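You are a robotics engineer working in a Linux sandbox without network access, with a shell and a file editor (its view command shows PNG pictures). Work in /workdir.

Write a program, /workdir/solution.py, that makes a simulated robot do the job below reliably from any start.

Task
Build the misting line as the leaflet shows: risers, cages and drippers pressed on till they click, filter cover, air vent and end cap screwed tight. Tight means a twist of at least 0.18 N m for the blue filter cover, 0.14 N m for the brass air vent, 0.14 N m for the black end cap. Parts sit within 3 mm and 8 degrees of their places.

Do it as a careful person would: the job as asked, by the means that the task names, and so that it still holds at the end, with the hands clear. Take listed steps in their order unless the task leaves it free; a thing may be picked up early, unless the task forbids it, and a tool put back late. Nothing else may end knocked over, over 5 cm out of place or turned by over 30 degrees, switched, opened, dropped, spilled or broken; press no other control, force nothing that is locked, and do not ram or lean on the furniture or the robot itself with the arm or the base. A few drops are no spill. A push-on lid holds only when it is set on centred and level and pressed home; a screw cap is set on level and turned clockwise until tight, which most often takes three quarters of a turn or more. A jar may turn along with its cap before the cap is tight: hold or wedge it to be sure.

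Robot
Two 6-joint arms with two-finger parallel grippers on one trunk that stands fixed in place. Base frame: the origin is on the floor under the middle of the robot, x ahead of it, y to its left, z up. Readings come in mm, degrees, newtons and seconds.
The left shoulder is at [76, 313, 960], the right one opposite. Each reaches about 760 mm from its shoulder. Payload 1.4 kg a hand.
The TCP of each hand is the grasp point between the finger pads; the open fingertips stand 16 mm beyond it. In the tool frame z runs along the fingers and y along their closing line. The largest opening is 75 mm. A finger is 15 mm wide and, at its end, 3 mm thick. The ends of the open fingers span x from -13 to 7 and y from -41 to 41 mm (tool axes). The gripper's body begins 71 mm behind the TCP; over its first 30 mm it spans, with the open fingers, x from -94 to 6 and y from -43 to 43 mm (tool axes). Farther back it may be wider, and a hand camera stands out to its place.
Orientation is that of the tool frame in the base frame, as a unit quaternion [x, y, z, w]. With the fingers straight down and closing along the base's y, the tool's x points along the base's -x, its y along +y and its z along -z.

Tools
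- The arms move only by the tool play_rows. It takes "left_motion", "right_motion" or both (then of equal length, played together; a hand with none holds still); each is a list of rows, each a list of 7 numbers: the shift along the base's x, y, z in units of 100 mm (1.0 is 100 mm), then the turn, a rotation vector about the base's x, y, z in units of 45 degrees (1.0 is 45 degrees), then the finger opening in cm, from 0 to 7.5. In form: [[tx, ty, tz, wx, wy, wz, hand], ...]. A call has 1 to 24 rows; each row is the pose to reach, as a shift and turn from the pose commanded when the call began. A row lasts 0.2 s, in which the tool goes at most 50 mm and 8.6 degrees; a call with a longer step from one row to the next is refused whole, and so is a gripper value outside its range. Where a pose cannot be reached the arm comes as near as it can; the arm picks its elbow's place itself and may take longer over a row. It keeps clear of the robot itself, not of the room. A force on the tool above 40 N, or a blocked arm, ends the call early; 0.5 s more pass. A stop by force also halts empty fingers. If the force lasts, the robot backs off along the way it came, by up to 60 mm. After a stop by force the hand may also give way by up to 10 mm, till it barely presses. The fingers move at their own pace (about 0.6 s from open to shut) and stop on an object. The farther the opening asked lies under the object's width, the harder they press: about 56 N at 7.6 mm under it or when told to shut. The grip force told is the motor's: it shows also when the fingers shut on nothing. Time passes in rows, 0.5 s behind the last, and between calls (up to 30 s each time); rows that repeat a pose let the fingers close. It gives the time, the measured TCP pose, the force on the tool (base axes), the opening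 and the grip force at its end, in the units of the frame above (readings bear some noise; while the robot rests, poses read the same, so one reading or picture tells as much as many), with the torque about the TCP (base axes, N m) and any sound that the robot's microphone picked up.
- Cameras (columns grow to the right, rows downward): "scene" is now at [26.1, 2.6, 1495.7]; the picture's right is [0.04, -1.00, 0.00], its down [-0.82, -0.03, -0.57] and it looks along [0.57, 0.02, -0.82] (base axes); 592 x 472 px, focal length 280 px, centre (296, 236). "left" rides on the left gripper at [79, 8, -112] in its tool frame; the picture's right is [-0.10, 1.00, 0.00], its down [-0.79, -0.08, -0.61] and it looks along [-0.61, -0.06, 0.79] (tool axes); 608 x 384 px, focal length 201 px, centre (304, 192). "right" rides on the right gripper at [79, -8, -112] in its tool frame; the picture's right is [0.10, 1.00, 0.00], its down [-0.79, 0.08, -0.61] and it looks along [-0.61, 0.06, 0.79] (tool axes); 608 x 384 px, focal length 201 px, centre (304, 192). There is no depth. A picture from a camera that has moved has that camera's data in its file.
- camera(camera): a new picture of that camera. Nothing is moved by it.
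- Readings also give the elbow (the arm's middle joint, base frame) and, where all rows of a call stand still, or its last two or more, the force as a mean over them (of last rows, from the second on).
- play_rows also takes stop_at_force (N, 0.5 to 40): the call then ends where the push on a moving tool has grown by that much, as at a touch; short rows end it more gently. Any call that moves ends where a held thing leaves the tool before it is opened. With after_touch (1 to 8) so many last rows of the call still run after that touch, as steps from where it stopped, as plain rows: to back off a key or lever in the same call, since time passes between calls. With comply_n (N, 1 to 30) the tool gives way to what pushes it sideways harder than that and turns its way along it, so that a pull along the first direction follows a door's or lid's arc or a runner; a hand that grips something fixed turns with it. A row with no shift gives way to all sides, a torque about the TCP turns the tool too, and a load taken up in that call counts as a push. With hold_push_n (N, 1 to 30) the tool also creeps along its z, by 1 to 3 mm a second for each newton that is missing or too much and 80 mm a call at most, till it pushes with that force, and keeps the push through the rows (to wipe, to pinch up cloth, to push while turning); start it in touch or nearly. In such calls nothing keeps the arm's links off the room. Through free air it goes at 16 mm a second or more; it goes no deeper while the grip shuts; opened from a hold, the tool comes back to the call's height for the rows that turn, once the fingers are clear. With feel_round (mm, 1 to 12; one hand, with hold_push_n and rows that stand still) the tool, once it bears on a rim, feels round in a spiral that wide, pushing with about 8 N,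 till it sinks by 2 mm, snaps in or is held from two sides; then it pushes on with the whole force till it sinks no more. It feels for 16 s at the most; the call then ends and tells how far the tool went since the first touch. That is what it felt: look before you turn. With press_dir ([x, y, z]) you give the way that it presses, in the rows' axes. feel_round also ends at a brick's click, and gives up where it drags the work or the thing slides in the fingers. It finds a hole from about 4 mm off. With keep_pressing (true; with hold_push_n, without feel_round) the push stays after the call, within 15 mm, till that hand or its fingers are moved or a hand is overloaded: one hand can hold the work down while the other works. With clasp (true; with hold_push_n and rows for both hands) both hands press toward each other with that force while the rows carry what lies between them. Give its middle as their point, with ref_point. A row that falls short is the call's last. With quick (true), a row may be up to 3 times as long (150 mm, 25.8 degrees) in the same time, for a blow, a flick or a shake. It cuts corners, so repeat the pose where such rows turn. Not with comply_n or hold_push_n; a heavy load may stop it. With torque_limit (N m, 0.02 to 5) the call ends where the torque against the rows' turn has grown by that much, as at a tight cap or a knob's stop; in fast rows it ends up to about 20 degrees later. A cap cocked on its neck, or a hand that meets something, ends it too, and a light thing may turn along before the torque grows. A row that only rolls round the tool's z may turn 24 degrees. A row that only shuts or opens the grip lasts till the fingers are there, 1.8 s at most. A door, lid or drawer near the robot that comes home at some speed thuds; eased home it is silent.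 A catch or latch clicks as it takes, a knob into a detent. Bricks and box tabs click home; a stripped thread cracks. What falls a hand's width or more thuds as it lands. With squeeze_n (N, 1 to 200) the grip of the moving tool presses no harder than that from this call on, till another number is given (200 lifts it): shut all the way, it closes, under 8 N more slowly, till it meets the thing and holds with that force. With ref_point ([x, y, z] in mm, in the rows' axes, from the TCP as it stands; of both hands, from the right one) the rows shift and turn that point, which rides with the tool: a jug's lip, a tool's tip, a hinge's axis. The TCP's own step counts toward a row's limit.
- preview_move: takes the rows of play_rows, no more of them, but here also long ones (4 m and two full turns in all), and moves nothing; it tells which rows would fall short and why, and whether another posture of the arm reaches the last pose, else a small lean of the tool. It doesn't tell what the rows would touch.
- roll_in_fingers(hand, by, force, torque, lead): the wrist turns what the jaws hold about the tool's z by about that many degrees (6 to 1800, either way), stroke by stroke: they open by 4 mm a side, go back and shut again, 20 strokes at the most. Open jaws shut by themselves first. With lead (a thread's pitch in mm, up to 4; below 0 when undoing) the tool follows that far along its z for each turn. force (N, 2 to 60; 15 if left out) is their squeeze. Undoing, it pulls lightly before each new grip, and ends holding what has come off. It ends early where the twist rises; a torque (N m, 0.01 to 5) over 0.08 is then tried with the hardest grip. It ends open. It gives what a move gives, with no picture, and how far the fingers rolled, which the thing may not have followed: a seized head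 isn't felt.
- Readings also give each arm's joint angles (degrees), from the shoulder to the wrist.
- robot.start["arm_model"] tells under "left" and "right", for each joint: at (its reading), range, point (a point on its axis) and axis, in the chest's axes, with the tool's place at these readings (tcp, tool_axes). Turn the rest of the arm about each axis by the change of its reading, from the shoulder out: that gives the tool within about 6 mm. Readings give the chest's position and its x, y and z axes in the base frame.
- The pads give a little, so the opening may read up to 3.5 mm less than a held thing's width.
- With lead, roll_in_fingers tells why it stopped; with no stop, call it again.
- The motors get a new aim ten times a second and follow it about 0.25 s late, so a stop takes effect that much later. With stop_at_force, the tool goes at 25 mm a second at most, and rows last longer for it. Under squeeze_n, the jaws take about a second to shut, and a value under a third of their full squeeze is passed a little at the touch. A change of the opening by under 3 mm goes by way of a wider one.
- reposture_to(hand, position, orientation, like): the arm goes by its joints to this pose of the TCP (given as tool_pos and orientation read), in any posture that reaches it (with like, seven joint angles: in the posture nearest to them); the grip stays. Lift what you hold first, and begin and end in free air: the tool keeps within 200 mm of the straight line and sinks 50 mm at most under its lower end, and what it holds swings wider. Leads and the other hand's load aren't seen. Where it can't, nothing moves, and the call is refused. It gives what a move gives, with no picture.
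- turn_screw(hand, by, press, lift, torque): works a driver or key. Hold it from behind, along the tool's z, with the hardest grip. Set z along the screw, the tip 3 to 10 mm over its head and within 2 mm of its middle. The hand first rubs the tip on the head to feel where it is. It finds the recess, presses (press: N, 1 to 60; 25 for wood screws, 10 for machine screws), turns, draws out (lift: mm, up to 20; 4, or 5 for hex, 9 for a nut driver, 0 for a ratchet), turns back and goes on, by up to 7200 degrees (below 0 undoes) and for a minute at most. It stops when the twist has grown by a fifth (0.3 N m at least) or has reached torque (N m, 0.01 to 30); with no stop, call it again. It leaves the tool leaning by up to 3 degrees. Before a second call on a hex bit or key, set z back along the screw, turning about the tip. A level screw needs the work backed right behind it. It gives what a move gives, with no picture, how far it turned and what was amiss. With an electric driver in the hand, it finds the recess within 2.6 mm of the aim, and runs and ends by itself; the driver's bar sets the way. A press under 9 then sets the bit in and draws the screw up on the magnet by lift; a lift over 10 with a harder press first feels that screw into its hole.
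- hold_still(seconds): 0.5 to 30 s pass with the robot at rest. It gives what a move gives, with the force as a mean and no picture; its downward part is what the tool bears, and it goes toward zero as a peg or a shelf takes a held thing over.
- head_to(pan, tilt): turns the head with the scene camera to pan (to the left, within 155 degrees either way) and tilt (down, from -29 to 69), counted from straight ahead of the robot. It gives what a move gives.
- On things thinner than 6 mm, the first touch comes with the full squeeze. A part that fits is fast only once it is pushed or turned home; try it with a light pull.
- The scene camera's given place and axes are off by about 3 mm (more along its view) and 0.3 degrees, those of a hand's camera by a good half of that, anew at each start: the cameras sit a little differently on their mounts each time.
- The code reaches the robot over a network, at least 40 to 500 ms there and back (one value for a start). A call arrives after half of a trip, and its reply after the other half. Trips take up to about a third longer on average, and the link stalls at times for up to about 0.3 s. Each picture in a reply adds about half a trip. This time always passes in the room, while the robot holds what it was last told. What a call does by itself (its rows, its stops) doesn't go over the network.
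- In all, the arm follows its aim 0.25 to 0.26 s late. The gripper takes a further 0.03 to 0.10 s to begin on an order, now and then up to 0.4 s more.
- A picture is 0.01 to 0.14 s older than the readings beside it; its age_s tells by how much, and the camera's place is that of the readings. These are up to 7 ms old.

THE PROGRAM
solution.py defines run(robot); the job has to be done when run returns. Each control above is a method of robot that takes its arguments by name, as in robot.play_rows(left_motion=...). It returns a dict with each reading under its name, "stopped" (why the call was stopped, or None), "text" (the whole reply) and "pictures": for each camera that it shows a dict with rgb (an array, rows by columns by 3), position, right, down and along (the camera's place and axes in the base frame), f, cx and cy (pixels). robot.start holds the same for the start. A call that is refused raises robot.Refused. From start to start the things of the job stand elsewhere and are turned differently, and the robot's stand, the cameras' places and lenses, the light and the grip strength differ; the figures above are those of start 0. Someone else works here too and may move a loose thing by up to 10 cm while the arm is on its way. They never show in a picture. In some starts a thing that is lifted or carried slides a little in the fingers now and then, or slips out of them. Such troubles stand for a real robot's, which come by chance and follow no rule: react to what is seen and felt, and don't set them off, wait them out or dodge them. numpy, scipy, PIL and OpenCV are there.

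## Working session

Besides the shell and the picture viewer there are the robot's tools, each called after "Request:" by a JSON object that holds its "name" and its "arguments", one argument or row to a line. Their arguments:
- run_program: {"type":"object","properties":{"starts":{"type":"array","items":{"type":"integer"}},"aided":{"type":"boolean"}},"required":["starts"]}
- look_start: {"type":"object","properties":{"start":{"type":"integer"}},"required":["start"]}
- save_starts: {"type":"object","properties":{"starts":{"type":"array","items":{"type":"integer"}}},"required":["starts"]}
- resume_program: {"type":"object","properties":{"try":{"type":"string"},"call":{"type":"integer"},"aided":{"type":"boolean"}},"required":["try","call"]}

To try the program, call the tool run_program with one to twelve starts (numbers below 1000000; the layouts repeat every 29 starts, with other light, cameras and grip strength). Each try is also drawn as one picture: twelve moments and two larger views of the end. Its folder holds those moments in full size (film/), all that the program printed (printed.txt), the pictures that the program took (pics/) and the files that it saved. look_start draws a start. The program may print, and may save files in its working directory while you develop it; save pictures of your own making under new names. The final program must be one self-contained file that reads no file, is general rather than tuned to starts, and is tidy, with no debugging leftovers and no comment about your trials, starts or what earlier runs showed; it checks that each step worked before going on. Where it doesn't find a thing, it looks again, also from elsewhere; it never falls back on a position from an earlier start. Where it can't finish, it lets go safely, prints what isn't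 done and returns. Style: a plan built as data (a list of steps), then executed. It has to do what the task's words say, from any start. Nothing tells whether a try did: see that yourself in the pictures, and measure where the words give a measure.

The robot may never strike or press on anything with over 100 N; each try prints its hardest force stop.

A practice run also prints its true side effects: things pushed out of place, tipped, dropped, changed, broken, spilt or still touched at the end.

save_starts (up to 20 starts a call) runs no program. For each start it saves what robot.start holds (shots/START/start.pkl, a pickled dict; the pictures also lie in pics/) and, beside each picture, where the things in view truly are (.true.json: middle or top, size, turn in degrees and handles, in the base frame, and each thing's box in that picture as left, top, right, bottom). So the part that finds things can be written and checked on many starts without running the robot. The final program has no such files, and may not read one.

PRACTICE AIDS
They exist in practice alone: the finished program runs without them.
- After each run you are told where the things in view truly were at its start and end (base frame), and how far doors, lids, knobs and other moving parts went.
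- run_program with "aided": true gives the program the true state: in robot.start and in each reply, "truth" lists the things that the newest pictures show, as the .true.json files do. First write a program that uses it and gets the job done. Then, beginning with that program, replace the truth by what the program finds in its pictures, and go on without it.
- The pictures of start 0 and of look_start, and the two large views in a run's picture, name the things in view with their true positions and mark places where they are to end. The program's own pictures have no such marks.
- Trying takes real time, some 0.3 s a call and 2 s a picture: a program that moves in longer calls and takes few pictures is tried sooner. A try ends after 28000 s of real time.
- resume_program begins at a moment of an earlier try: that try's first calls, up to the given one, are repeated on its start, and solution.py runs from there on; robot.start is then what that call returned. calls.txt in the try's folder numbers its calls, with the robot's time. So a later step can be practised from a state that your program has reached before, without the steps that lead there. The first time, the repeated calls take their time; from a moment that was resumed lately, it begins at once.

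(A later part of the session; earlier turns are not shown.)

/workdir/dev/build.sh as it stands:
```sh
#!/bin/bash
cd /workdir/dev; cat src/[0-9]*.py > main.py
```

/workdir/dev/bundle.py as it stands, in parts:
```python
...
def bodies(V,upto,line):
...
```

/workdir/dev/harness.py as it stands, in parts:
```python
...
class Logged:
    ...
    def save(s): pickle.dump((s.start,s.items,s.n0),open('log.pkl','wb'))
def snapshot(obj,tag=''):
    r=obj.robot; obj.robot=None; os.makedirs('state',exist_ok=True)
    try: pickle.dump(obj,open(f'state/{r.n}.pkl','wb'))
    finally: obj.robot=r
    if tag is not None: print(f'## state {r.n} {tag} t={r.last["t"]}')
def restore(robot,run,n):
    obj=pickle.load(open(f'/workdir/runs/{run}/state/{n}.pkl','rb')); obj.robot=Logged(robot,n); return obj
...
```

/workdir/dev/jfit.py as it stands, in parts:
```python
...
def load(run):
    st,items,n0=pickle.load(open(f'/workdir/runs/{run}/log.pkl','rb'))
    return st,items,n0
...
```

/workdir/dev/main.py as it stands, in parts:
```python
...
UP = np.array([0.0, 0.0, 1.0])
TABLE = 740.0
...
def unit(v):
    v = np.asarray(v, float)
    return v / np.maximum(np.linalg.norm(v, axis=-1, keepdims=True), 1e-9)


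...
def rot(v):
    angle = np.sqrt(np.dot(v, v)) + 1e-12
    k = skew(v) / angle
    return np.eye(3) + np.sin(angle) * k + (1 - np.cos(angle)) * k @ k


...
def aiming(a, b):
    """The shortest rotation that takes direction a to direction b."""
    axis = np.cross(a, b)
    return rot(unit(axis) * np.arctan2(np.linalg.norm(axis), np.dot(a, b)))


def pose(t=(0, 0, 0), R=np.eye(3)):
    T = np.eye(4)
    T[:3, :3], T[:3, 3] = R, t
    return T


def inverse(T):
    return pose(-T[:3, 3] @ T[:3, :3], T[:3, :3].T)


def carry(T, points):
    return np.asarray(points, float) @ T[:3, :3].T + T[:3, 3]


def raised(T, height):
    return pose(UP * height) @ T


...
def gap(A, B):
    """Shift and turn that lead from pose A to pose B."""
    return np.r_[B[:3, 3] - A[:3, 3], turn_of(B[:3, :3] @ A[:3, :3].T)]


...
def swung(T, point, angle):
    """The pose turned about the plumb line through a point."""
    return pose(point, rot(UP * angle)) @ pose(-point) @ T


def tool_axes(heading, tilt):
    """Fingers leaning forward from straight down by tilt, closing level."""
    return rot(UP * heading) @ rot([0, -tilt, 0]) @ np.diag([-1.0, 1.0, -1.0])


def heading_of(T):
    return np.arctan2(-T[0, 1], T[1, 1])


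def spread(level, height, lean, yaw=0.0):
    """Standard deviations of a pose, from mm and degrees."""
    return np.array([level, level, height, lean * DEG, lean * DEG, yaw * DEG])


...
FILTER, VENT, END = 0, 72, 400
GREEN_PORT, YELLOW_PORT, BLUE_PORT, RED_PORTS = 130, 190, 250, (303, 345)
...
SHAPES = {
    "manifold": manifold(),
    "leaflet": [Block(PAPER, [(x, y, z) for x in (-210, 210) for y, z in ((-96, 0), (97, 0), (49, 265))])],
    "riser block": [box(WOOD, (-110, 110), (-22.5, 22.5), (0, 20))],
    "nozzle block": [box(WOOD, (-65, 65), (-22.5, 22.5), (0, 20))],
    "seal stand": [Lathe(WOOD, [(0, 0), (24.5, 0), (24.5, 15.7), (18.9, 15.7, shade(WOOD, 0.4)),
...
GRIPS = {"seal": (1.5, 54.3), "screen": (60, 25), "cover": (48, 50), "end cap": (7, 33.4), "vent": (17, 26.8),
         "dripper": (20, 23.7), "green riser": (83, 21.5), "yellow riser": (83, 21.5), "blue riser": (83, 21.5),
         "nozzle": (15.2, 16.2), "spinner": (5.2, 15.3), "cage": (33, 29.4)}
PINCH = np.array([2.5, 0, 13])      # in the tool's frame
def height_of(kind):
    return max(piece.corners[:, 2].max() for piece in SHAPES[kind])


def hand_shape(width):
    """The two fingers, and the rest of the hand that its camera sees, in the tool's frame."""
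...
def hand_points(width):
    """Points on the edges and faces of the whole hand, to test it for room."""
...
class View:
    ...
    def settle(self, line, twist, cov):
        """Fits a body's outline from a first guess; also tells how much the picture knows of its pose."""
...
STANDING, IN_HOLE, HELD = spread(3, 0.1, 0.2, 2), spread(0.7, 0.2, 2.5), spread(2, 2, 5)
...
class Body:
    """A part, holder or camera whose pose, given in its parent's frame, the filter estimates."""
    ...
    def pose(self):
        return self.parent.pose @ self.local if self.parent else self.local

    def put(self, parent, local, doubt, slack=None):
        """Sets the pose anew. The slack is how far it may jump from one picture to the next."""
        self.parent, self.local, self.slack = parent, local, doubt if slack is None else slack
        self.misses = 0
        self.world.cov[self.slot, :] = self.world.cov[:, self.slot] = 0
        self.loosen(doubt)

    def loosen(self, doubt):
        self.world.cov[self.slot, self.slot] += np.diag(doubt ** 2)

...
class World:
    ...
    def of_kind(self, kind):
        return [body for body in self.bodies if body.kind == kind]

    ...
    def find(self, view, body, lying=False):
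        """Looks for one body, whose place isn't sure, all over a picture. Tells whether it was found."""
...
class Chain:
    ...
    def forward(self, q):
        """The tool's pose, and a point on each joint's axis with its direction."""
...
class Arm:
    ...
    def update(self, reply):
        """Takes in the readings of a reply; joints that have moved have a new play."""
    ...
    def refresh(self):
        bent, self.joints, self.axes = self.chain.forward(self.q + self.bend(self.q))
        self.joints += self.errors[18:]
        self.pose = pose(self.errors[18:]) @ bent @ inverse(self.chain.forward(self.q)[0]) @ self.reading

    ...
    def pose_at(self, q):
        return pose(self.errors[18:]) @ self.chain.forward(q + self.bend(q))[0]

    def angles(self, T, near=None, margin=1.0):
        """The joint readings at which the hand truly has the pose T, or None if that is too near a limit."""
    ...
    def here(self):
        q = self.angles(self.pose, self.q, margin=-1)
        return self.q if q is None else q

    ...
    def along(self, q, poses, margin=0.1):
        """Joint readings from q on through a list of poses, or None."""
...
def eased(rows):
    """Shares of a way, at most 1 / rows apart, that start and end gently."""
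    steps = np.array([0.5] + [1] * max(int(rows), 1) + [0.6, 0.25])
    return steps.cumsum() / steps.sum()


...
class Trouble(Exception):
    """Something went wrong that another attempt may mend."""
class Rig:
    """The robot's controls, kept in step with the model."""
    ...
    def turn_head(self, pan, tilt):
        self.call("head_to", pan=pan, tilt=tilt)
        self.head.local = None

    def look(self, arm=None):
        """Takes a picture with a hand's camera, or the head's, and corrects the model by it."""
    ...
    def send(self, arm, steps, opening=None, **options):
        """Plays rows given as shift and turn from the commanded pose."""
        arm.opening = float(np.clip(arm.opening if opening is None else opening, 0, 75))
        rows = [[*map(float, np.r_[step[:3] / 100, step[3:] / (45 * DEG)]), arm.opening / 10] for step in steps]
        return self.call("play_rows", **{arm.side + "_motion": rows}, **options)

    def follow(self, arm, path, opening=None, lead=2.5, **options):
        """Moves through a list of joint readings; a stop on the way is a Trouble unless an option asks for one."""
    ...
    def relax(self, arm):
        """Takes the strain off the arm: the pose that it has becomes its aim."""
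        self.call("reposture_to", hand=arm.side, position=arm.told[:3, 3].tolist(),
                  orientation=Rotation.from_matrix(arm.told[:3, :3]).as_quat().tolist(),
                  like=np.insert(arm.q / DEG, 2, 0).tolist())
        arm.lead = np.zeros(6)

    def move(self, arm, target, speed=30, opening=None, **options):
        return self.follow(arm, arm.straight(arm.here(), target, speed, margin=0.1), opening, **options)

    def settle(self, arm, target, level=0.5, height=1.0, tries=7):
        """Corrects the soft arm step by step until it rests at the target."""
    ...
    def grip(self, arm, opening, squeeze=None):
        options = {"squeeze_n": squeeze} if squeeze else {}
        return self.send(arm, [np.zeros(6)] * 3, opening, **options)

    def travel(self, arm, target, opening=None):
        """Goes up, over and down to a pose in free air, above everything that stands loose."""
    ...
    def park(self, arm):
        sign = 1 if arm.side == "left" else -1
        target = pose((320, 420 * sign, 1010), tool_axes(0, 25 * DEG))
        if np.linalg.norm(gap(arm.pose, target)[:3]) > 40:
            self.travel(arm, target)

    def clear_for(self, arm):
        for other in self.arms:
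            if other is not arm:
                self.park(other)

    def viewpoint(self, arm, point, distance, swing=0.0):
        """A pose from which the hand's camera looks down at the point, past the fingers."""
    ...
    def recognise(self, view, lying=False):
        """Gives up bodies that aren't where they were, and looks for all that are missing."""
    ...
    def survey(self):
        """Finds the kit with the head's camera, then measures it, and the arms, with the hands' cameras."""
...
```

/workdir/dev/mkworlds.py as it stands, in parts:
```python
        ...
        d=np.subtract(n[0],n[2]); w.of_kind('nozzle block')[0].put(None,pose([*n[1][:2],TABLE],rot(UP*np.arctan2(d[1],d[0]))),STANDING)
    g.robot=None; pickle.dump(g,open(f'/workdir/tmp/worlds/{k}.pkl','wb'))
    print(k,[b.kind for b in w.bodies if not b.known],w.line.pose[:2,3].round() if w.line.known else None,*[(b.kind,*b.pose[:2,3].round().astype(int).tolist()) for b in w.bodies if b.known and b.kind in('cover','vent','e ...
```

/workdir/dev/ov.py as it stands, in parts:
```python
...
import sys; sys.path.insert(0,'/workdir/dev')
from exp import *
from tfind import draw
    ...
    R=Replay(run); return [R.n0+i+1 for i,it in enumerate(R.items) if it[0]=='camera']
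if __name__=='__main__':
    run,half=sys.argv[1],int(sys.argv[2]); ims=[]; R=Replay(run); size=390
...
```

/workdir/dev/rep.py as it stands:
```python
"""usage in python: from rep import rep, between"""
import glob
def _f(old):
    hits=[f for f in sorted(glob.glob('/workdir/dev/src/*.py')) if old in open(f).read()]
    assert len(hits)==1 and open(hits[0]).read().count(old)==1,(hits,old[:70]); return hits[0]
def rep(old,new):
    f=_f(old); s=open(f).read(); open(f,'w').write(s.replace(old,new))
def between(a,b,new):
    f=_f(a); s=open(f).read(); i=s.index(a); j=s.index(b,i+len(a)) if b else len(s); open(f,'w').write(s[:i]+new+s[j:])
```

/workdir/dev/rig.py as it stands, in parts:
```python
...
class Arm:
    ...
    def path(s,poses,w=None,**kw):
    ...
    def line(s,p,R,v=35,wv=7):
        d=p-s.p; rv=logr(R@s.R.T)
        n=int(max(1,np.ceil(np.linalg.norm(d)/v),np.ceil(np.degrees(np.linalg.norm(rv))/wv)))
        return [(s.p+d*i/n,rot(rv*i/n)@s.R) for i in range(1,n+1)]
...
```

```bash
cd /workdir/dev; cat > src/7_handling.py <<'E'
# ---------------------------------------------------------------- picking and placing

Way = namedtuple("Way", "cost part arm tilt start end")     # with the hand's headings at both ends of the carry
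SWINGS = np.radians([0, 12, -12, 25, -25, 40, -40, 55, -55, 70, -70, 90, -90])
TILTS = np.radians([35, 40, 30, 45, 25, 50, 55, 20, 58, 61, 63, 65])
GAPE = 13       # how much wider than a part the fingers open to take it
PARTING = 8     # and to let it go


def holding(kind, foot, heading, tilt):
    """The tool's pose when it holds a part that stands upright with its foot there."""
    R = tool_axes(heading, tilt)
    return pose(foot + UP * GRIPS[kind][0] - R @ PINCH, R)


def bringing(arm, foot, heading):
    """The tool's pose that sets what it holds upright with its foot there."""
    local = arm.load.local
    R = tool_axes(heading, 0)
    R = aiming(R @ local[:3, 2], UP) @ R
    return pose(foot - R @ local[:3, 3], R)


def tilt_of(T):
    return np.arctan2(-T[2, 0], -T[2, 2])


class Handler(Rig):
    """Picks parts up and brings them to places."""

    def ease(self, arm, T, width, ignore, rise):
        """How awkward it is to come straight down to a pose: 0 at best, None if it can't be done."""
        q = arm.angles(T)
        top = None if q is None else arm.angles(raised(T, rise), q)
        if top is None:
            return None
        points, share = hand_points(round(width)), 1.5
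        need = np.minimum(0.2 + 0.12 * np.linalg.norm(points - PINCH - points * [0, 1, 0], axis=1), 11)
        for height in (0, 12, 30, 55, 85):
            share = min(share, (self.world.room(carry(raised(T, height), points), ignore) / need).min())
            if share < 0.5:
                return None
        return 1.5 - share + max(0.0, 40 - min(q[2], top[2]) / DEG) / 50

    def stance(self, arm, part, foot, tilt, gape, rise=40):
        """The cost and the heading of the best way to hold the part at a place, or None."""
        best = None
        for swing in SWINGS:
            heading, cost = arm.chain.heading(foot) + swing, 0.25 * abs(swing)
            if best and cost > best[0]:
                break
            awkward = self.ease(arm, holding(part.kind, foot, heading, tilt), GRIPS[part.kind][1] + gape, [part], rise)
            if awkward is not None and (not best or cost + awkward < best[0]):
                best = (cost + awkward, heading)
        return best

    def way(self, parts, ending, source=None, arms=None):
        """The best Way to carry one of the parts; ending(arm, part, tilt) gives the stance at the far end."""
        best = None
        for tilt, arm in itertools.product(TILTS, arms or self.arms):
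            cost = 0.6 * abs(tilt - TILTS[0])
            if best and cost > best.cost:
                continue
            starts = [(self.stance(arm, part, part.pose[:3, 3] if source is None else source, tilt, GAPE), part)
                      for part in parts]
            start, part = min([pair for pair in starts if pair[0]], key=lambda pair: pair[0], default=(None, None))
            end = start and ending(arm, part, tilt)
            if end and (not best or cost + start[0] + end[0] < best.cost):
                best = Way(cost + start[0] + end[0], part, arm, tilt, start[1], end[1])
        return best

    def free_spots(self, part):
        """Places on the table with room around them, those in easiest reach of both hands first."""
        spots = np.array([(x, y, TABLE) for x in range(370, 560, 15) for y in range(-240, 241, 15)], float)
        room = np.min([self.world.room(spots + [x, y, 8], [part], floor=False)
                       for x, y in ((0, 0), (-25, 0), (0, 22), (0, -22))], axis=0)
        spots = spots[room > 27]
        return spots[np.argsort(np.linalg.norm(spots[:, :2] - [430, 0], axis=1))]

    def relay(self, parts, ending):
        """A Way to a spot on the table from which a part can go on, with that spot."""
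        for part in parts:
            for spot in self.free_spots(part)[:48:4]:
                way = self.way([part], lambda arm, _, tilt: self.stance(arm, part, spot, tilt, GAPE))
                if way and self.way([part], ending, spot):
                    return way, spot
        raise Trouble(f"no way to bring a {parts[0].kind} to its place")

    @staticmethod
    def gripped(arm):
        return abs(arm.width + 1.4 - GRIPS[arm.load.kind][1]) < 2.4

    def pick(self, way):
        part, arm, (pinch, width) = way.part, way.arm, GRIPS[way.part.kind]
        above = height_of(part.kind) - pinch + 22

        def target(height=0.0):
            return raised(holding(part.kind, part.pose[:3, 3], way.start, way.tilt), height)

        self.clear_for(arm)
        self.travel(arm, target(above + 6), width + GAPE)
        planned = part.pose[:3, 3]
        self.recognise(self.look(arm))
        note('hover', part=part, moved=part.pose[:3, 3] - planned if part.known else None)  # DEV
        if not part.known or (part.score or 0) < 0.42 or np.linalg.norm(part.pose[:3, 3] - planned) > 8:
            raise Trouble(f"the {part.kind} isn't where it was")
        self.settle(arm, target(above), 1.5, 5)
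        self.move(arm, target(7), 12)
        self.settle(arm, target(1), 1.0, 1.5)
        self.look(arm)
        note('around', part=part, off=gap(arm.pose, target())[:3])  # DEV
        if (part.score or 0) < 0.36:
            raise Trouble(f"the {part.kind} isn't between the fingers")
        self.settle(arm, target(), 0.8, 0.9)
        self.take(arm, part)
        self.move(arm, raised(arm.pose, 24), 8)
        self.inspect(arm)

    def take(self, arm, part):
        """Shuts the fingers on the part; they centre it between them."""
        local, before = inverse(arm.pose) @ part.pose, arm.opening
        local = pose(local[:3, 3] * [1, 0, 1], aiming(local[:3, 2], unit(local[:3, 2] * [1, 0, 1])) @ local[:3, :3])
        self.grip(arm, 0, 200)
        arm.load = part
        note('grip', width=arm.width)  # DEV
        if not self.gripped(arm):
            arm.load = None
            self.grip(arm, before)
            part.loosen(part.slack)
            raise Trouble(f"the grip on the {part.kind} is wrong")
        if part.parent and not part.parent.fitted and part.parent is not self.world.line:
            part.parent.loosen(spread(1.5, 0, 0, 1))
        part.put(arm, local, spread(0.7, 0.6, 1.5), HELD)
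        part.fitted = False

    def inspect(self, arm):
        """Makes sure that the hand still holds its part, and measures how."""
        before = arm.load.local  # DEV
        if arm.width < GRIPS[arm.load.kind][1] / 2:
            raise Trouble(f"the {arm.load.kind} has slipped out")
        self.look(arm)
        note('held', part=arm.load, width=arm.width, shift=gap(before, arm.load.local) * [1, 1, 1, 57, 57, 57])  # DEV

    def press(self, arm, force, rows=8):
        return self.send(arm, [np.zeros(6)] * rows, hold_push_n=force, press_dir=[0, 0, -1])

    def let_go(self, arm, parent, local, doubt, slack):
        """Opens the fingers, leaves the part at the given pose and looks at it from above."""
        part = arm.load
        self.relax(arm)
        self.grip(arm, GRIPS[part.kind][1] + PARTING)
        arm.load = None
        part.put(parent, local, doubt, slack)
        self.rise(arm, part)

    def rise(self, arm, part):
        self.move(arm, raised(arm.pose, height_of(part.kind) - GRIPS[part.kind][0] + 25), 10)
        self.look(arm)

    def set_down(self, arm, spot, heading):
        self.travel(arm, bringing(arm, spot + UP * 22, heading))
        self.inspect(arm)
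        self.move(arm, bringing(arm, spot + UP * 3, heading), 8)
        self.press(arm, 2, 6)
        self.let_go(arm, None, pose([*arm.load.pose[:2, 3], TABLE]), STANDING, STANDING)


E
cat > src/8_job.py <<'E'
# ---------------------------------------------------------------- fitting

# One part to fit. Its socket is on the manifold, x from the filter, or on the part of an earlier step.
# The part's foot enters the socket at the height mouth and ends at the height seat.
Step = namedtuple("Step", "name kind host x mouth seat fastening twist", defaults=[0.0])
LAY, CLICK, SCREW = "lay", "click", "screw"
STROKE = np.radians(np.arange(-60, 61, 5))
SEARCH = np.mgrid[-4:4.1:0.2, -4:4.1:0.2].reshape(2, -1).T


class Fitter(Handler):
    """Carries out the steps."""

    def __init__(self, robot):
        super().__init__(robot)
        self.parts = {"manifold": self.world.line}

    def socket(self, step, height):
        return carry(self.parts[step.host].pose, [step.x, 0, height])

    def placing(self, step, part):
        """The part's pose from its seat."""
        return pose((-step.x, 0, -step.seat)) @ inverse(self.parts[step.host].pose) @ part.pose

    def overhang(self, step):
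        """How far the parts fitted before stand out of the socket."""
        mouth = self.socket(step, step.mouth)
        return max([0] + [part.pose[2, 3] + height_of(part.kind) - mouth[2] for part in self.world.bodies
                          if part.fitted and np.linalg.norm(part.pose[:2, 3] - mouth[:2]) < 10])

    def ending(self, step):
        def stance(arm, part, tilt):
            rise = step.mouth - step.seat + self.overhang(step) + 26
            best = self.stance(arm, part, self.socket(step, step.seat), tilt, PARTING, rise)
            if best and step.fastening == SCREW:
                low, high = self.stroke(arm, part, step, best[1], tilt)
                return (best[0] + 2 / (high - low), best[1]) if high - low > 35 * DEG else None
            return best
        return stance

    def fetch(self, step):
        """Gets a part for the step into a hand, by way of the table where no hand reaches both places."""
        for _ in range(2):
            parts = [part for part in self.world.of_kind(step.kind) if part.known and not part.fitted]
            if not parts:
                raise Trouble(f"no {step.kind} is in sight")
            way, spot = self.way(parts, self.ending(step)), None
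            if way is None:
                way, spot = self.relay(parts, self.ending(step))
            note('way', arm=way.arm.side, cost=way.cost, angles=np.degrees(way[3:]), spot=spot)  # DEV
            self.pick(way)
            if spot is None:
                return way.arm, way.end
            self.set_down(way.arm, spot, way.end)
        raise Trouble(f"the {step.kind} can't be brought to its place")

    def insert(self, arm, step, heading):
        """Brings the held part over its socket and into the mouth."""
        def target(height):
            return bringing(arm, self.socket(step, step.mouth) + UP * height, heading)

        clear = self.overhang(step)
        self.travel(arm, target(clear + 24))
        self.inspect(arm)
        if clear:
            self.move(arm, target(clear + 9), 10)
            self.settle(arm, target(clear + 5), 1.0, 2.5)
        self.move(arm, target(9), 8)
        for _ in range(3):
            self.settle(arm, target(4.5), 0.8, 1.5)
            self.inspect(arm)
            if self.seek(arm, step, heading):
                return
        raise Trouble(f"the {step.kind} doesn't go in")

    def seek(self, arm, step, heading):
        """Touches the part down; where it lands on the rim, it tries where the mouth is then most likely."""
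        def height():
            return arm.load.pose[2, 3] - mouth[2]

        mouth = self.socket(step, step.mouth)
        ahead = rot(UP * heading)[:2, :2]
        chance = np.exp(-0.5 * ((SEARCH @ ahead / [1.2, 0.8]) ** 2).sum(1))
        for _ in range(5):
            aside = SEARCH[cv2.GaussianBlur(chance.reshape(41, 41), (0, 0), 2.5).argmax()]
            landing = arm.angles(bringing(arm, mouth + [*aside, 0], heading), arm.here(), margin=0.1)
            if landing is None:
                raise Trouble("out of reach")
            self.settle(arm, lambda: arm.pose_at(arm.nodded(landing, np.clip(height(), 2.5, 5))), 0.35, 1.0)
            note('aim', aside=aside, at=arm.load.pose[:3, 3] - mouth)  # DEV
            for _ in range(4):
                before, q = height(), arm.here()
                self.follow(arm, [arm.nodded(q, -(max(before, 0) + 4.5) * share) for share in eased(2)])
                if height() < -3:
                    note('in', at=arm.load.pose[:3, 3] - mouth, force=arm.force)  # DEV
                    return True
                if before < 1.5 and before - height() < 0.7:
                    break
            note('rim', at=arm.load.pose[:3, 3] - mouth, force=arm.force)  # DEV
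            chance *= 1 - 0.85 * np.exp(-(np.linalg.norm(SEARCH - arm.load.pose[:2, 3] + mouth[:2], axis=1) / 0.9) ** 4)
            self.relax(arm)
            self.follow(arm, [arm.nodded(arm.here(), 4 * share) for share in eased(1)])
        return False

    def push_home(self, arm, step):
        """Presses harder and harder, until the part has clicked or is down."""
        self.heard = ""
        for force in {LAY: (3, 5), CLICK: (4, 8, 13, 19, 26), SCREW: (3,)}[step.fastening]:
            self.press(arm, force)
            note('push', n=force, at=self.placing(step, arm.load)[:3, 3], force=arm.force, heard=self.heard)  # DEV
            if "snap" in self.heard or step.fastening == LAY and self.placing(step, arm.load)[2, 3] < 1.5:
                break

    def stroke(self, arm, part, step, heading, tilt):
        """The headings between which the hand can swing about the part."""
        free = [self.ease(arm, holding(part.kind, self.socket(step, step.seat), heading + swing, tilt),
                          GRIPS[part.kind][1] + PARTING, [part], 12) is not None for swing in STROKE]
        middle = len(STROKE) // 2
        left, right = ((side + [False]).index(False) for side in (free[middle + 1:], free[middle - 1::-1]))
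        return heading + STROKE[middle - right], heading + STROKE[middle + left]

    def swing(self, arm, T, start, end, speed, **options):
        """Swings the hand, which has the pose T at heading 0, about the plumb line through the pinch."""
        axis = self.axis
        return self.follow(arm, arm.along(arm.here(), [swung(T, axis, start + (end - start) * share)
                                                       for share in eased(abs(end - start) / speed / DEG)]), **options)

    def screw(self, arm, step):
        """Turns the part clockwise, stroke by stroke, until it is tight."""
        part, heading = arm.load, heading_of(arm.pose)
        foot = self.socket(step, step.seat + self.placing(step, part)[2, 3])
        self.axis, T = foot.copy(), bringing(arm, foot, 0)
        tilt = tilt_of(T)
        low, high = self.stroke(arm, part, step, heading, tilt)
        low, turned, options = min(low + 4 * DEG, heading), 0, {"hold_push_n": 3, "press_dir": [0, 0, -1]}
        note('stroke', range=np.degrees([low, heading, high]), tilt=tilt / DEG)  # DEV
        while turned < 2200 * DEG:
            stopped = self.swing(arm, T, heading, low, 5, lead=0, torque_limit=0.25, **options)["stopped"]
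            turned += heading - heading_of(arm.pose)
            note('turn', turned=turned / DEG, at=self.placing(step, part)[:3, 3], torque=arm.torque, force=arm.force, stopped=bool(stopped))  # DEV
            if stopped and self.tighten(arm, step, low):
                return
            now = heading_of(arm.pose)
            foot[2] = max(foot[2] - (heading - now) / np.pi, self.socket(step, step.seat)[2])
            self.relax(arm)
            self.grip(arm, GRIPS[part.kind][1] + PARTING)
            T, heading, options = holding(part.kind, foot, 0, tilt), high, {}
            self.swing(arm, T, now, high, 7)
            self.settle(arm, swung(T, foot, high), 1, 2)
            part.put(arm, inverse(T) @ pose(foot), HELD)
            self.grip(arm, 0)
            if not self.gripped(arm):
                raise Trouble(f"the {part.kind} has come off its thread")
        raise Trouble(f"the {part.kind} doesn't get tight")

    def tighten(self, arm, step, low):
        """Turns on by small steps. Tells whether the twist has risen well above what is asked."""
        for _ in range(12):
            if heading_of(arm.pose) < low + 6 * DEG:
                break
            nudge = gap(arm.pose, swung(arm.pose, self.axis, -2 * DEG))
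            self.send(arm, [nudge / 2] + [nudge] * 4)
            note('tighten', heading=heading_of(arm.pose) / DEG, torque=arm.torque, heard=self.heard)  # DEV
            if arm.torque[2] > step.twist + TWIST_MARGIN:
                return True
        return False

    def fit(self, step):
        arm, heading = self.fetch(step)
        part = arm.load
        self.insert(arm, step, heading)
        self.push_home(arm, step)
        if step.fastening == SCREW:
            self.screw(arm, step)
        self.let_go(arm, self.parts[step.host], pose((step.x, 0, step.seat)), spread(0.4, 1.5, 1.5), spread(2, 5, 5))
        part.fitted, self.parts[step.name] = True, part
        place = self.placing(step, part)
        note('left', part=part, at=place[:3, 3], lean=np.degrees(place[:2, 2]), heard=self.heard)  # DEV
        if np.linalg.norm(place[:3, 3]) < 2.5 and step.fastening != LAY:
            part.put(part.parent, pose((step.x, 0, step.seat)), spread(0.1, 0.4, 0.3), spread(0.3, 0.5, 0.5))


TWIST_MARGIN = 0.3
COLOURS = {"green": GREEN_PORT, "yellow": YELLOW_PORT, "blue": BLUE_PORT}
PLAN = [
    Step("seal", "seal", "manifold", FILTER, 72, 55, LAY),
    Step("screen", "screen", "manifold", FILTER, 72, 55, LAY),
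    Step("cover", "cover", "manifold", FILTER, 72, 60, SCREW, 0.18),
    Step("end cap", "end cap", "manifold", END, 64, 52, SCREW, 0.14),
    Step("vent", "vent", "manifold", VENT, 63, 52, SCREW, 0.14),
    *[Step(f"dripper {n + 1}", "dripper", "manifold", x, 62, 48.5, CLICK) for n, x in enumerate(RED_PORTS)],
    *[Step(f"{colour} riser", f"{colour} riser", "manifold", x, 62, 48.5, CLICK) for colour, x in COLOURS.items()],
    *[Step(f"{colour} nozzle", "nozzle", f"{colour} riser", 0, 87.8, 78.3, LAY) for colour in COLOURS],
    *[Step(f"{colour} spinner", "spinner", f"{colour} nozzle", 0, 28.4, 20, LAY) for colour in COLOURS],
    *[Step(f"{colour} cage", "cage", f"{colour} riser", 0, 87.8, 78, CLICK) for colour in COLOURS],
]
E
python3 - <<'E'
from rep import rep, between
rep('''    def points(self, width=None):''','''    def nodded(self, q, rise):
        """Joint readings with the hand that much higher, by the shoulder alone: no other joint can stick."""
        tool, points, axes = self.chain.forward(q)
        return q + np.eye(6)[1] * rise / np.cross(axes[1], tool[:3, 3] - points[1])[2]

    def points(self, width=None):''')
rep('''        for _ in range(tries):
            error = gap(arm.pose, target)
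''','''        for _ in range(tries):
            error = gap(arm.pose, target() if callable(target) else target)
''')
rep('''        self.head = Body(self.world, "camera")

    def call''','''        self.head, self.heard = Body(self.world, "camera"), ""

    def call''')
rep('''            arm.update(reply)
        return reply
''','''            arm.update(reply)
        self.heard += "".join(line for line in reply["text"].splitlines() if line.startswith("heard"))
        return reply
''')
rep('''        body.best=best[0]
''','''        body.best = best[0]  # DEV
''')
rep('''DEG = np.pi / 180
UP''','''def note(*a, **k): pass  # DEV
DEG = np.pi / 180
UP''')
between('''    def recognise(self, view, lying=False):''','''    def survey(self):''','''    def recognise(self, view, lying=False):
        """Looks for all bodies that are missing or in doubt; those that are seen not to be there are given up."""
        world = self.world
        for body in world.bodies:
            if body.known and body.misses and not (body.fitted or body.parent in self.arms or body is world.line):
                if not body.sure:
                    body.not_at = body.not_at[-3:] + [body.pose[:2, 3]]
                    body.parent = body.local = None
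                body.sure = False
            elif body.score and body.score > 0.5 and view.camera.parent:
                body.sure = True
        found = [world.find(view, body, lying) for body in world.bodies
                 if body.local is None or not (body.sure or body.parent)]
        return any(found)

''')
E
./build.sh; grep -h "heard" ../runs/010_start6/printed.txt | head -3; python3 - <<'E'
import pickle
st,items,n0=pickle.load(open('/workdir/runs/010_start6/log.pkl','rb'))
for nm,kw,rep in items:
    if rep and 'snap' in rep.get('text',''): print(rep['text']); print(rep.keys()); break
E
```

```text
  [51] push 3: foot [-0.62  0.45  1.19] lean [ 0.1 -0.6] w 22.4 F [-1.1 -0.6  1.5] T [ 0.06 -0.09 -0.06] t=85.3 None heard: snap
t: 85.3
left_tool_pos: [322.7, 421.0, 1009.9]
left_orientation: [0.032, 0.974, 0.005, 0.224]
left_force: [1.0, 0.8, 0.2]
left_mean force: [0.18, 0.02, 0.03]
left_torque: [0.01, 0.03, -0.01]
left_width: 75.1
left_gripper_force: 0.1
left_joint angles: [-27.3, -9.2, 0.0, 107.0, 58.9, 78.2, -28.6]
left_elbow: [40.1, 289.9, 1221.1]
right_tool_pos: [621.8, -67.8, 831.2]
right_orientation: [-0.172, 0.934, 0.073, 0.305]
right_force: [-1.1, -0.6, 1.5]
right_mean force: [0.22, 0.16, 2.28]
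right_torque: [0.06, -0.09, -0.06]
right_width: 22.4
right_gripper_force: 53.3
right_joint angles: [22.0, 61.0, 0.0, 51.3, 31.2, 88.8, 1.6]
right_elbow: [293.0, -206.0, 1087.8]
right joints allow a turn about the tool's z of: [120.0, -120.0]
chest position: [-0.1, -0.0, 960.0]
chest axes: [[1.0, 0.0, 0.0001], [0.0, 1.0, 0.0], [-0.0001, 0.0, 1.0]]
head pan, tilt: [0.0, 51.9]
heard: snap
dict_keys(['stopped', 'text', 't', 'left_tool_pos', 'left_orientation', 'left_force', 'left_mean force', 'left_torque', 'left_width', 'left_gripper_force', 'left_joint angles', 'left_elbow', 'right_tool_pos', 'right_orientation', 'right_force', 'right_mean force', 'right_torque', 'right_width', 'right_gripper_force', 'right_joint angles', 'right_elbow', "right joints allow a turn about the tool's z of", 'chest position', 'chest axes', 'head pan, tilt', 'heard', 'pictures'])
```

```bash
cd /workdir/dev; python3 - <<'E'
import pickle
from rep import rep
st,items,n0=pickle.load(open('/workdir/runs/010_start6/log.pkl','rb'))
print({repr(r.get('heard')) for nm,kw,r in items if r})
rep('''        self.heard += "".join(line for line in reply["text"].splitlines() if line.startswith("heard"))
''','''        self.heard += str(reply.get("heard", ""))
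''')
E
./build.sh
cat > dry.py <<'E'
"""kinematic dry run of the plan on offline worlds"""
import sys; sys.path.insert(0,'/workdir/dev')
from harness import *
from main import *
class Dry(Fitter):
    def setq(s,arm,q): arm.q=q; arm.reading=arm.chain.forward(q)[0]; arm.refresh()
    def follow(s,arm,path,opening=None,lead=0,**o):
        if path is None: raise Trouble('out of reach')
        if opening is not None: arm.width=arm.opening=opening
        for q in path:
            pts=carry(arm.pose_at(q),hand_points(round(arm.width))); r=s.world.room(pts,[arm.load,s.cur]).min()
            s.least=min(s.least,r); s.wide=(min(s.wide[0],pts[pts[:,2]<TABLE+150,1].min(initial=0)),max(s.wide[1],pts[pts[:,2]<TABLE+150,1].max(initial=0)))
        s.setq(arm,path[-1]); return {'stopped':None}
    def look(s,arm=None):
        for b in s.world.bodies: b.score=.8
    def recognise(s,v): pass
    def relax(s,arm): pass
    def settle(s,arm,t,*a,**k): s.move(arm,t() if callable(t) else t)
    def grip(s,arm,o,sq=None): arm.opening=o; arm.width=o or GRIPS[s.cur.kind][1]-1.4
    def press(s,arm,f,rows=8):
        z=s.socket(s.step,s.step.seat)[2] if s.step and np.linalg.norm(arm.load.pose[:2,3]-s.socket(s.step,0)[:2])<9 else TABLE
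        s.move(arm,raised(arm.pose,z-arm.load.pose[2,3])); s.heard='snap'
    def pick(s,way):
        s.cur=way.part; s.txt+=f' {way.arm.side[0]}{way.tilt/DEG:.0f}'; 
        for h,at in((way.start,way.part.pose[:3,3]),(way.end,s.socket(s.step,0))):
            d=(h-way.arm.chain.heading(at))/DEG; s.txt+=f'{d:+.0f}' if abs(d)>1 else '.'
        if way.cost>1: s.txt+=f'${way.cost:.1f}'
        Fitter.pick(s,way)
    def screw(s,arm,step):
        lo,hi=s.stroke(arm,arm.load,step,heading_of(arm.pose),tilt_of(arm.pose)); s.txt+=f'<{(hi-lo)/DEG:.0f}>'
def load(k):
    g=pickle.load(open(f'/workdir/tmp/worlds/{k}.pkl','rb')); g.__class__=Dry; w=g.world; g.parts={'manifold':w.line}; g.heard=''
    for b in w.bodies: b.pieces=SHAPES[b.kind]
    rng=np.random.default_rng(k)
    for kind,c,sd in (('cover',(660,340),(50,30)),('vent',(420,170),(25,30)),('end cap',(410,-90),(20,30)),('spinner',(410,40),(25,40)),('cage',(500,-250),(80,30))):
        for b in w.of_kind(kind):
            if b.known and kind=='end cap' and b.pose[0,3]>600: b.local=None
            while not b.known:
                p=np.r_[rng.normal(c,sd),TABLE]
                if w.room(p[None]+[0,0,5],floor=False)[0]>29.9 and w.room(p[None]+[[20,0,5],[-20,0,5],[0,20,5],[0,-20,5]],floor=False).min()>20: b.put(None,pose(p),STANDING)
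    if not w.bodies[1].known: w.bodies[1].put(None,w.line.pose@pose((170,210,0)),STANDING)
    return g
if __name__=='__main__':
  for k in map(int,sys.argv[1:]):
    g=load(k); out=[]; t0=time.time(); g.wide=(0,0); g.cur=None; g.least=30; slow=0
    for a in g.arms: g.park(a)
    for step in PLAN:
        g.step=step; g.txt=''; g.least=30; t1=time.time()
        try: g.fit(step)
        except Trouble as e:
            g.txt+=f' !!{e}!!'
            for a in g.arms:
                if a.load: a.load=None
                g.setq(a,a.angles(pose((320,420 if a.side=='left' else -420,1010),tool_axes(0,25*DEG))))
            p=next(b for b in g.world.of_kind(step.kind) if not b.fitted); p.put(g.parts[step.host],pose((step.x,0,step.seat)),STANDING); p.fitted=True; g.parts[step.name]=p
        slow=max(slow,time.time()-t1)
        if any(c in g.txt for c in '!$<') or g.txt.count(' ')>1 or g.least<0.3: out.append(step.name+g.txt+(f' room {g.least:.1f}' if g.least<.3 else ''))
    print(k,f'{time.time()-t0:.0f}s/{slow:.0f}',np.round(g.wide),' | '.join(out),flush=True)
E
cat > par.sh <<'E'
#!/bin/bash
# par.sh script a..b : runs the script on even and odd arguments in parallel
s=$1; shift; a=(); b=(); i=0
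for x in "$@"; do if (( i++ % 2 )); then b+=($x); else a+=($x); fi; done
OMP_NUM_THREADS=1 python3 $s "${a[@]}" > /workdir/tmp/o1 2>&1 &
OMP_NUM_THREADS=1 python3 $s "${b[@]}" > /workdir/tmp/o2 2>&1; wait; cat /workdir/tmp/o1 /workdir/tmp/o2
E
chmod +x par.sh; time ./par.sh dry.py 0 1 2 3
```

```text
{"'snap'", 'None'}
0 16s/2 [-385.  429.] seal l35+12. room -1.0 | cover l40..$1.0<120> | end cap r35..<120> | vent l40.+12$3.0<50>
2 16s/2 [-394.  435.] seal l35.. room -1.1 | cover l55..$1.2<120> | end cap r45..$1.1<120> | vent l40.+12$2.9<45>
1 17s/2 [-384.  404.] seal l40+25. room -1.0 | cover l40..$1.0<120> | end cap r40..$1.0<120> | vent l40.+12$2.9<50>
3 42s/29 [-404.  383.] seal l35.. room -1.1 | cover l55..$1.2<120> | end cap r35..<110> | vent !!no way to bring a vent to its place!!
real	0m59.623s
user	1m31.718s
sys	0m0.104s
```

```bash
cd /workdir/dev; cat > ../tmp/v.py <<'E'
import sys; sys.path.insert(0,'/workdir/dev')
from dry import *
for k in map(int,sys.argv[1:]):
    g=load(k); w=g.world
    for st in PLAN[:4]:
        p=w.of_kind(st.kind)[0]; p.put(w.line,pose((st.x,0,st.seat)),STANDING); p.fitted=True
    st=PLAN[4]; p=w.of_kind('vent')[0]; f=g.socket(st,st.seat); print(k,f,np.degrees(np.arctan2(w.line.pose[1,0],w.line.pose[0,0])))
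    for a in g.arms:
        print(a.side,a.chain.heading(f)/DEG)
        for t in (25,30,35,40,45,50,55,60):
            s=''
            for h in range(-90,91,5):
                T=holding('vent',f,h*DEG,t*DEG); 
                if a.angles(T) is None: s+=' '; continue
                e=g.ease(a,T,35,[p],12); s+='x' if e is None else str(int(min(e*9,9)))
            if s.strip(): print(t,'|'+s[:18]+'|'+s[18:]+'|')
E
python3 ../tmp/v.py 3 0
```

```text
3 [626.86 116.39 791.45] -89.55793809527444
left -17.943321889391278
30 |        xxxxxxxxxx|8689               |
35 |     xxxxxxxxxxxxx|655559x            |
40 |    xxxxxxxxxxxxx6|44455668           |
45 |   xxxxxxxxxxxxx85|433xxxxxx          |
50 |  xxxxxxxxxxxxxx75|314xxxxxx          |
55 |  xxxxxxxxxxxxx864|103xxxxxxx         |
60 |  xxxxxxxxxxxxx851|004xxxxxxx         |
right 36.28510406645984
55 |                  |    xxxxxx62       |
60 |                  |  5xxxxxxx8502     |
0 [623.3  149.6  791.85] -90.20679011532195
left -14.94974681860826
25 |          xxxxxxxx|99x                |
30 |      xxxxxxxxxxx8|755679x            |
35 |    xxxxxxxxxxxxx8|545457xxx          |
40 |   xxxxxxxxxxxxxx5|4455556556         |
45 |   xxxxxxxxxxxxx74|58xxxxxx80         |
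50 |  xxxxxxxxxxxxxx65|6xxxxxxxx11        |
55 |  xxxxxxxxxxxxx856|6xxxxxxxx10        |
60 |  xxxxxxxxxxxxx78x|xxxxxxxxx74        |
right 38.59118296141782
60 |                  |    xxxxx852       |
```

```bash
cd /workdir/dev; python3 - <<'E'
from rep import rep
rep('high - low > 35 * DEG','high - low > 24 * DEG')
rep('"vent": (17, 26.8)','"vent": (24, 26.8)')
E
./build.sh; sed -i "s/g.least<0.3/g.least<-1.5/; s/g.least<.3/g.least<-1.5/" dry.py; time ./par.sh dry.py $(seq 0 28) | sort -n | sed 's/cover l[0-9]*\.\.[$0-9.]*<120> | //; s/end cap r[0-9]*\.\.[$0-9.]*<1[0-9]0> | //'
```

```text
0 18s/3 [-385.  429.] vent l40.+25$2.5<50>
1 19s/3 [-384.  404.] vent l40.+25$2.5<50>
2 18s/3 [-394.  435.] vent l40.+25$2.2<55>
3 18s/3 [-404.  383.] vent l40.+25$3.1<40>
4 21s/3 [-296.  444.] cover l40..$1.0<110> | vent l40.+25$2.2<55> | blue cage !!no way to bring a cage to its place!!
5 19s/3 [-396.  395.] vent l40.+25$2.2<50>
6 19s/3 [-386.  382.] vent l55.+12$1.9<70>
7 20s/3 [-377.  412.] vent l50.+25$2.0<60>
8 17s/3 [-347.  458.] vent l40.+25$1.8<70>
9 19s/2 [-366.  410.] vent l40.+25$2.1<60>
10 18s/3 [-389.  442.] vent l55.+12$1.9<70>
11 19s/2 [-346.  443.] cover l40..$1.0<110> | vent l40.+25$2.2<55>
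12 16s/4 [-408.  356.] vent r55..$1.5<90>
13 18s/3 [-344.  411.] cover l55-25.$1.6<120> | vent l40.+25$2.1<60>
14 17s/3 [-389.  409.] cover l55-12.$1.3<120> | vent l40.+25$2.2<55>
15 22s/3 [-389.  400.] vent l40.+25$2.2<55> | blue cage !!no way to bring a cage to its place!!
16 20s/3 [-387.  422.] vent l55.+12$1.9<70>
17 18s/3 [-374.  426.] vent l40.+25$2.1<60>
18 19s/3 [-366.  442.] vent l55.+12$1.9<65>
19 20s/3 [-356.  387.] vent l40.+25$2.2<55>
20 20s/3 [-361.  436.] vent l40.+25$2.3<55>
21 17s/4 [-402.  447.] vent r55.+12$1.6<85>
22 19s/3 [-399.  392.] cover l40-12.$1.1<120> | vent l40.+25$2.1<60>
23 20s/3 [-353.  387.] cover l40-12.$1.1<120> | vent l55.+12$1.9<70>
24 19s/3 [-357.  413.] vent l40.+25$2.2<55>
25 18s/3 [-374.  403.] vent l40.+25$2.2<55>
26 17s/2 [-379.  448.] vent l40.+25$2.1<60>
27 19s/3 [-372.  425.] vent l40.+25$2.5<50>
28 19s/2 [-383.  401.] vent l40.+25$2.2<55>
real	4m36.304s
user	8m52.912s
sys	0m0.217s
```

```bash
cd /workdir/dev; python3 - <<'E'
from rep import rep, between
rep('''    def fetch(self, step):
        """Gets a part for the step into a hand, by way of the table where no hand reaches both places."""
        for _ in range(2):
            parts = [part for part in self.world.of_kind(step.kind) if part.known and not part.fitted]
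            if not parts:
                raise Trouble(f"no {step.kind} is in sight")
''','''    def fetch(self, step):
        """Gets a part for the step into a hand, by way of the table where no hand reaches both places."""
        for arm in self.arms:
            if arm.load:
                stance = self.ending(step)(arm, arm.load, tilt_of(bringing(arm, UP, 0)))
                if stance:
                    return arm, stance[1]
                raise Trouble("the part can't be brought to its place as it is held")
        for _ in range(2):
            parts = self.stock(step.kind) or self.search(step.kind)
''')
rep('''    def free_spots(self, part):''','''    def stock(self, kind):
        return [part for part in self.world.of_kind(kind) if part.known and not part.fitted]

    def search(self, kind):
        """Looks for parts of a kind, with the head's camera and then from one place after another with the hands'."""
        for arm in self.arms:
            self.park(arm)
        for pan, tilt in HEAD_POSES:
            self.turn_head(pan, tilt)
            self.recognise(self.look())
            if self.stock(kind):
                return self.stock(kind)
        for arm, spots in zip(self.arms, LOOKOUTS):
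            for spot in spots:
                self.look_at(arm, carry(self.world.line.pose, [*spot, 0]), 230)
                if self.stock(kind):
                    return self.stock(kind)
        raise Trouble(f"no {kind} is in sight")

    def free_spots(self, part):''')
between('''        for pan, tilt in ((0, 52), (8, 56), (-8, 48)):''',None,'''        for pan, tilt in HEAD_POSES:
            self.turn_head(pan, tilt)
            self.recognise(self.look())
            if world.line.known:
                break
        else:
            raise Trouble("the manifold isn't in sight")
        for arm, spots in zip(self.arms, LOOKOUTS):
            for distance, spot in zip((300, 260, 230), spots):
                self.look_at(arm, carry(world.line.pose, [*spot, 0]), distance)


''')
rep('''    def recognise(self, view, lying=False):''','''    def look_at(self, arm, point, distance):
        target = self.viewpoint(arm, point, distance)
        if target is not None:
            self.clear_for(arm)
            self.travel(arm, target)
            self.recognise(self.look(arm))

    def recognise(self, view, lying=False):''')
rep('''class Trouble(Exception):''','''HEAD_POSES = ((0, 52), (8, 56), (-8, 48))
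# For each hand, the places that it looks at, in the manifold's frame.
LOOKOUTS = (((80, -90), (-70, -90), (170, -170), (-90, 40), (130, 40)),
            ((320, -90), (480, -20), (230, -170), (480, -170), (330, 50)))


class Trouble(Exception):''')
rep('''TWIST_MARGIN = 0.3
''','''    def recover(self):
        """After a trouble: notes what has been lost and lifts the hands clear."""
        for arm in self.arms:
            if arm.load and arm.width < GRIPS[arm.load.kind][1] / 2:
                arm.load.parent = arm.load.local = arm.load = None
            if self.world.room(carry(arm.pose, arm.points()), [arm.load]).min() < 20 or arm.load:
                self.relax(arm)
                self.move(arm, raised(arm.pose, 35), 10)

    def carry_out(self, step):
        for _ in range(4):
            try:
                self.fit(step)
                return True
            except Trouble as trouble:
                print(f"{step.name}: {trouble}")
                note('trouble', step=step.name, what=str(trouble))  # DEV
                self.recover()
        return False


TWIST_MARGIN = 0.3
''')
rep('''spread(0.3, 0.5, 0.5))

''','''spread(0.3, 0.5, 0.5))
''')
E
./build.sh
cat > drive.py <<'E'
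"""dev driver: logs to log.txt, snapshots before each look and step"""
from harness import *
from main import *
LOG=None; G=None
def fmt(v):
    if isinstance(v,Body): return f'{v.kind}:{v.score or 0:.2f}'
    if isinstance(v,np.ndarray): return '['+' '.join(f'{x:.2f}'.rstrip('0').rstrip('.') if abs(x)<.995 else f'{x:.1f}' for x in v.ravel())+']'
    if isinstance(v,(float,np.floating)): return f'{v:.2f}'
    return str(v)
def note(tag,**k):
    print(f'  [{G.robot.n}] {tag}',' '.join(f'{a}={fmt(b)}' for a,b in k.items() if b is not None and not(isinstance(b,str) and not b)),file=LOG,flush=True)
_look=Rig.look
def look(self,arm=None):
    if isinstance(self.robot,Logged): snapshot(self,None)
    return _look(self,arm)
Rig.look=look
def fix(g):
    g.__class__=Fitter
    if not hasattr(g,'parts'): g.parts={'manifold':g.world.line}
    g.heard=''
    for a in g.arms:
        if not hasattr(a,'lead'): a.lead=np.zeros(6)
        a.fingers.pieces,a.rest=hand_shape(a.width)
    for b in g.world.bodies: b.pieces=SHAPES[b.kind]
    return g
def begin(robot,state=None):
    global LOG,G
    LOG=open('log.txt','w'); main.note=note
    G=fix(restore(robot,*state)) if state else Fitter(Logged(robot))
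    return G
def drive(robot,state=None,steps=None):
    g=begin(robot,state); t0=time.time(); c0=time.process_time()
    try:
        if not state: g.survey(); note('survey',missing=[b.kind for b in g.world.bodies if not b.known])
        for step in PLAN:
            if step.name in g.parts or steps and not any(s in step.name for s in steps) or step.host not in g.parts: continue
            snapshot(g,None); print(f'## {step.name} state {g.robot.n} t={g.robot.last["t"]} real={time.time()-t0:.0f} cpu={time.process_time()-c0:.0f}',file=LOG,flush=True)
            if not g.carry_out(step):
                print('NOT DONE',step.name)
                if any(a.load for a in g.arms): break
        snapshot(g,None)
        for a in g.arms: g.park(a)
    except Exception: traceback.print_exc(file=sys.stdout); traceback.print_exc(file=LOG)
    print(f'## end state {g.robot.n} t={g.robot.last["t"]} real={time.time()-t0:.0f} cpu={time.process_time()-c0:.0f}',file=LOG,flush=True)
    g.robot.save()
E
sed -i 's/^from exp import \*/from drive import */' ov.py
cat > ../solution.py <<'E'
import sys; sys.path.insert(0,'/workdir/dev')
from drive import drive
def run(robot): drive(robot)
E
```

```text
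(no output)
```

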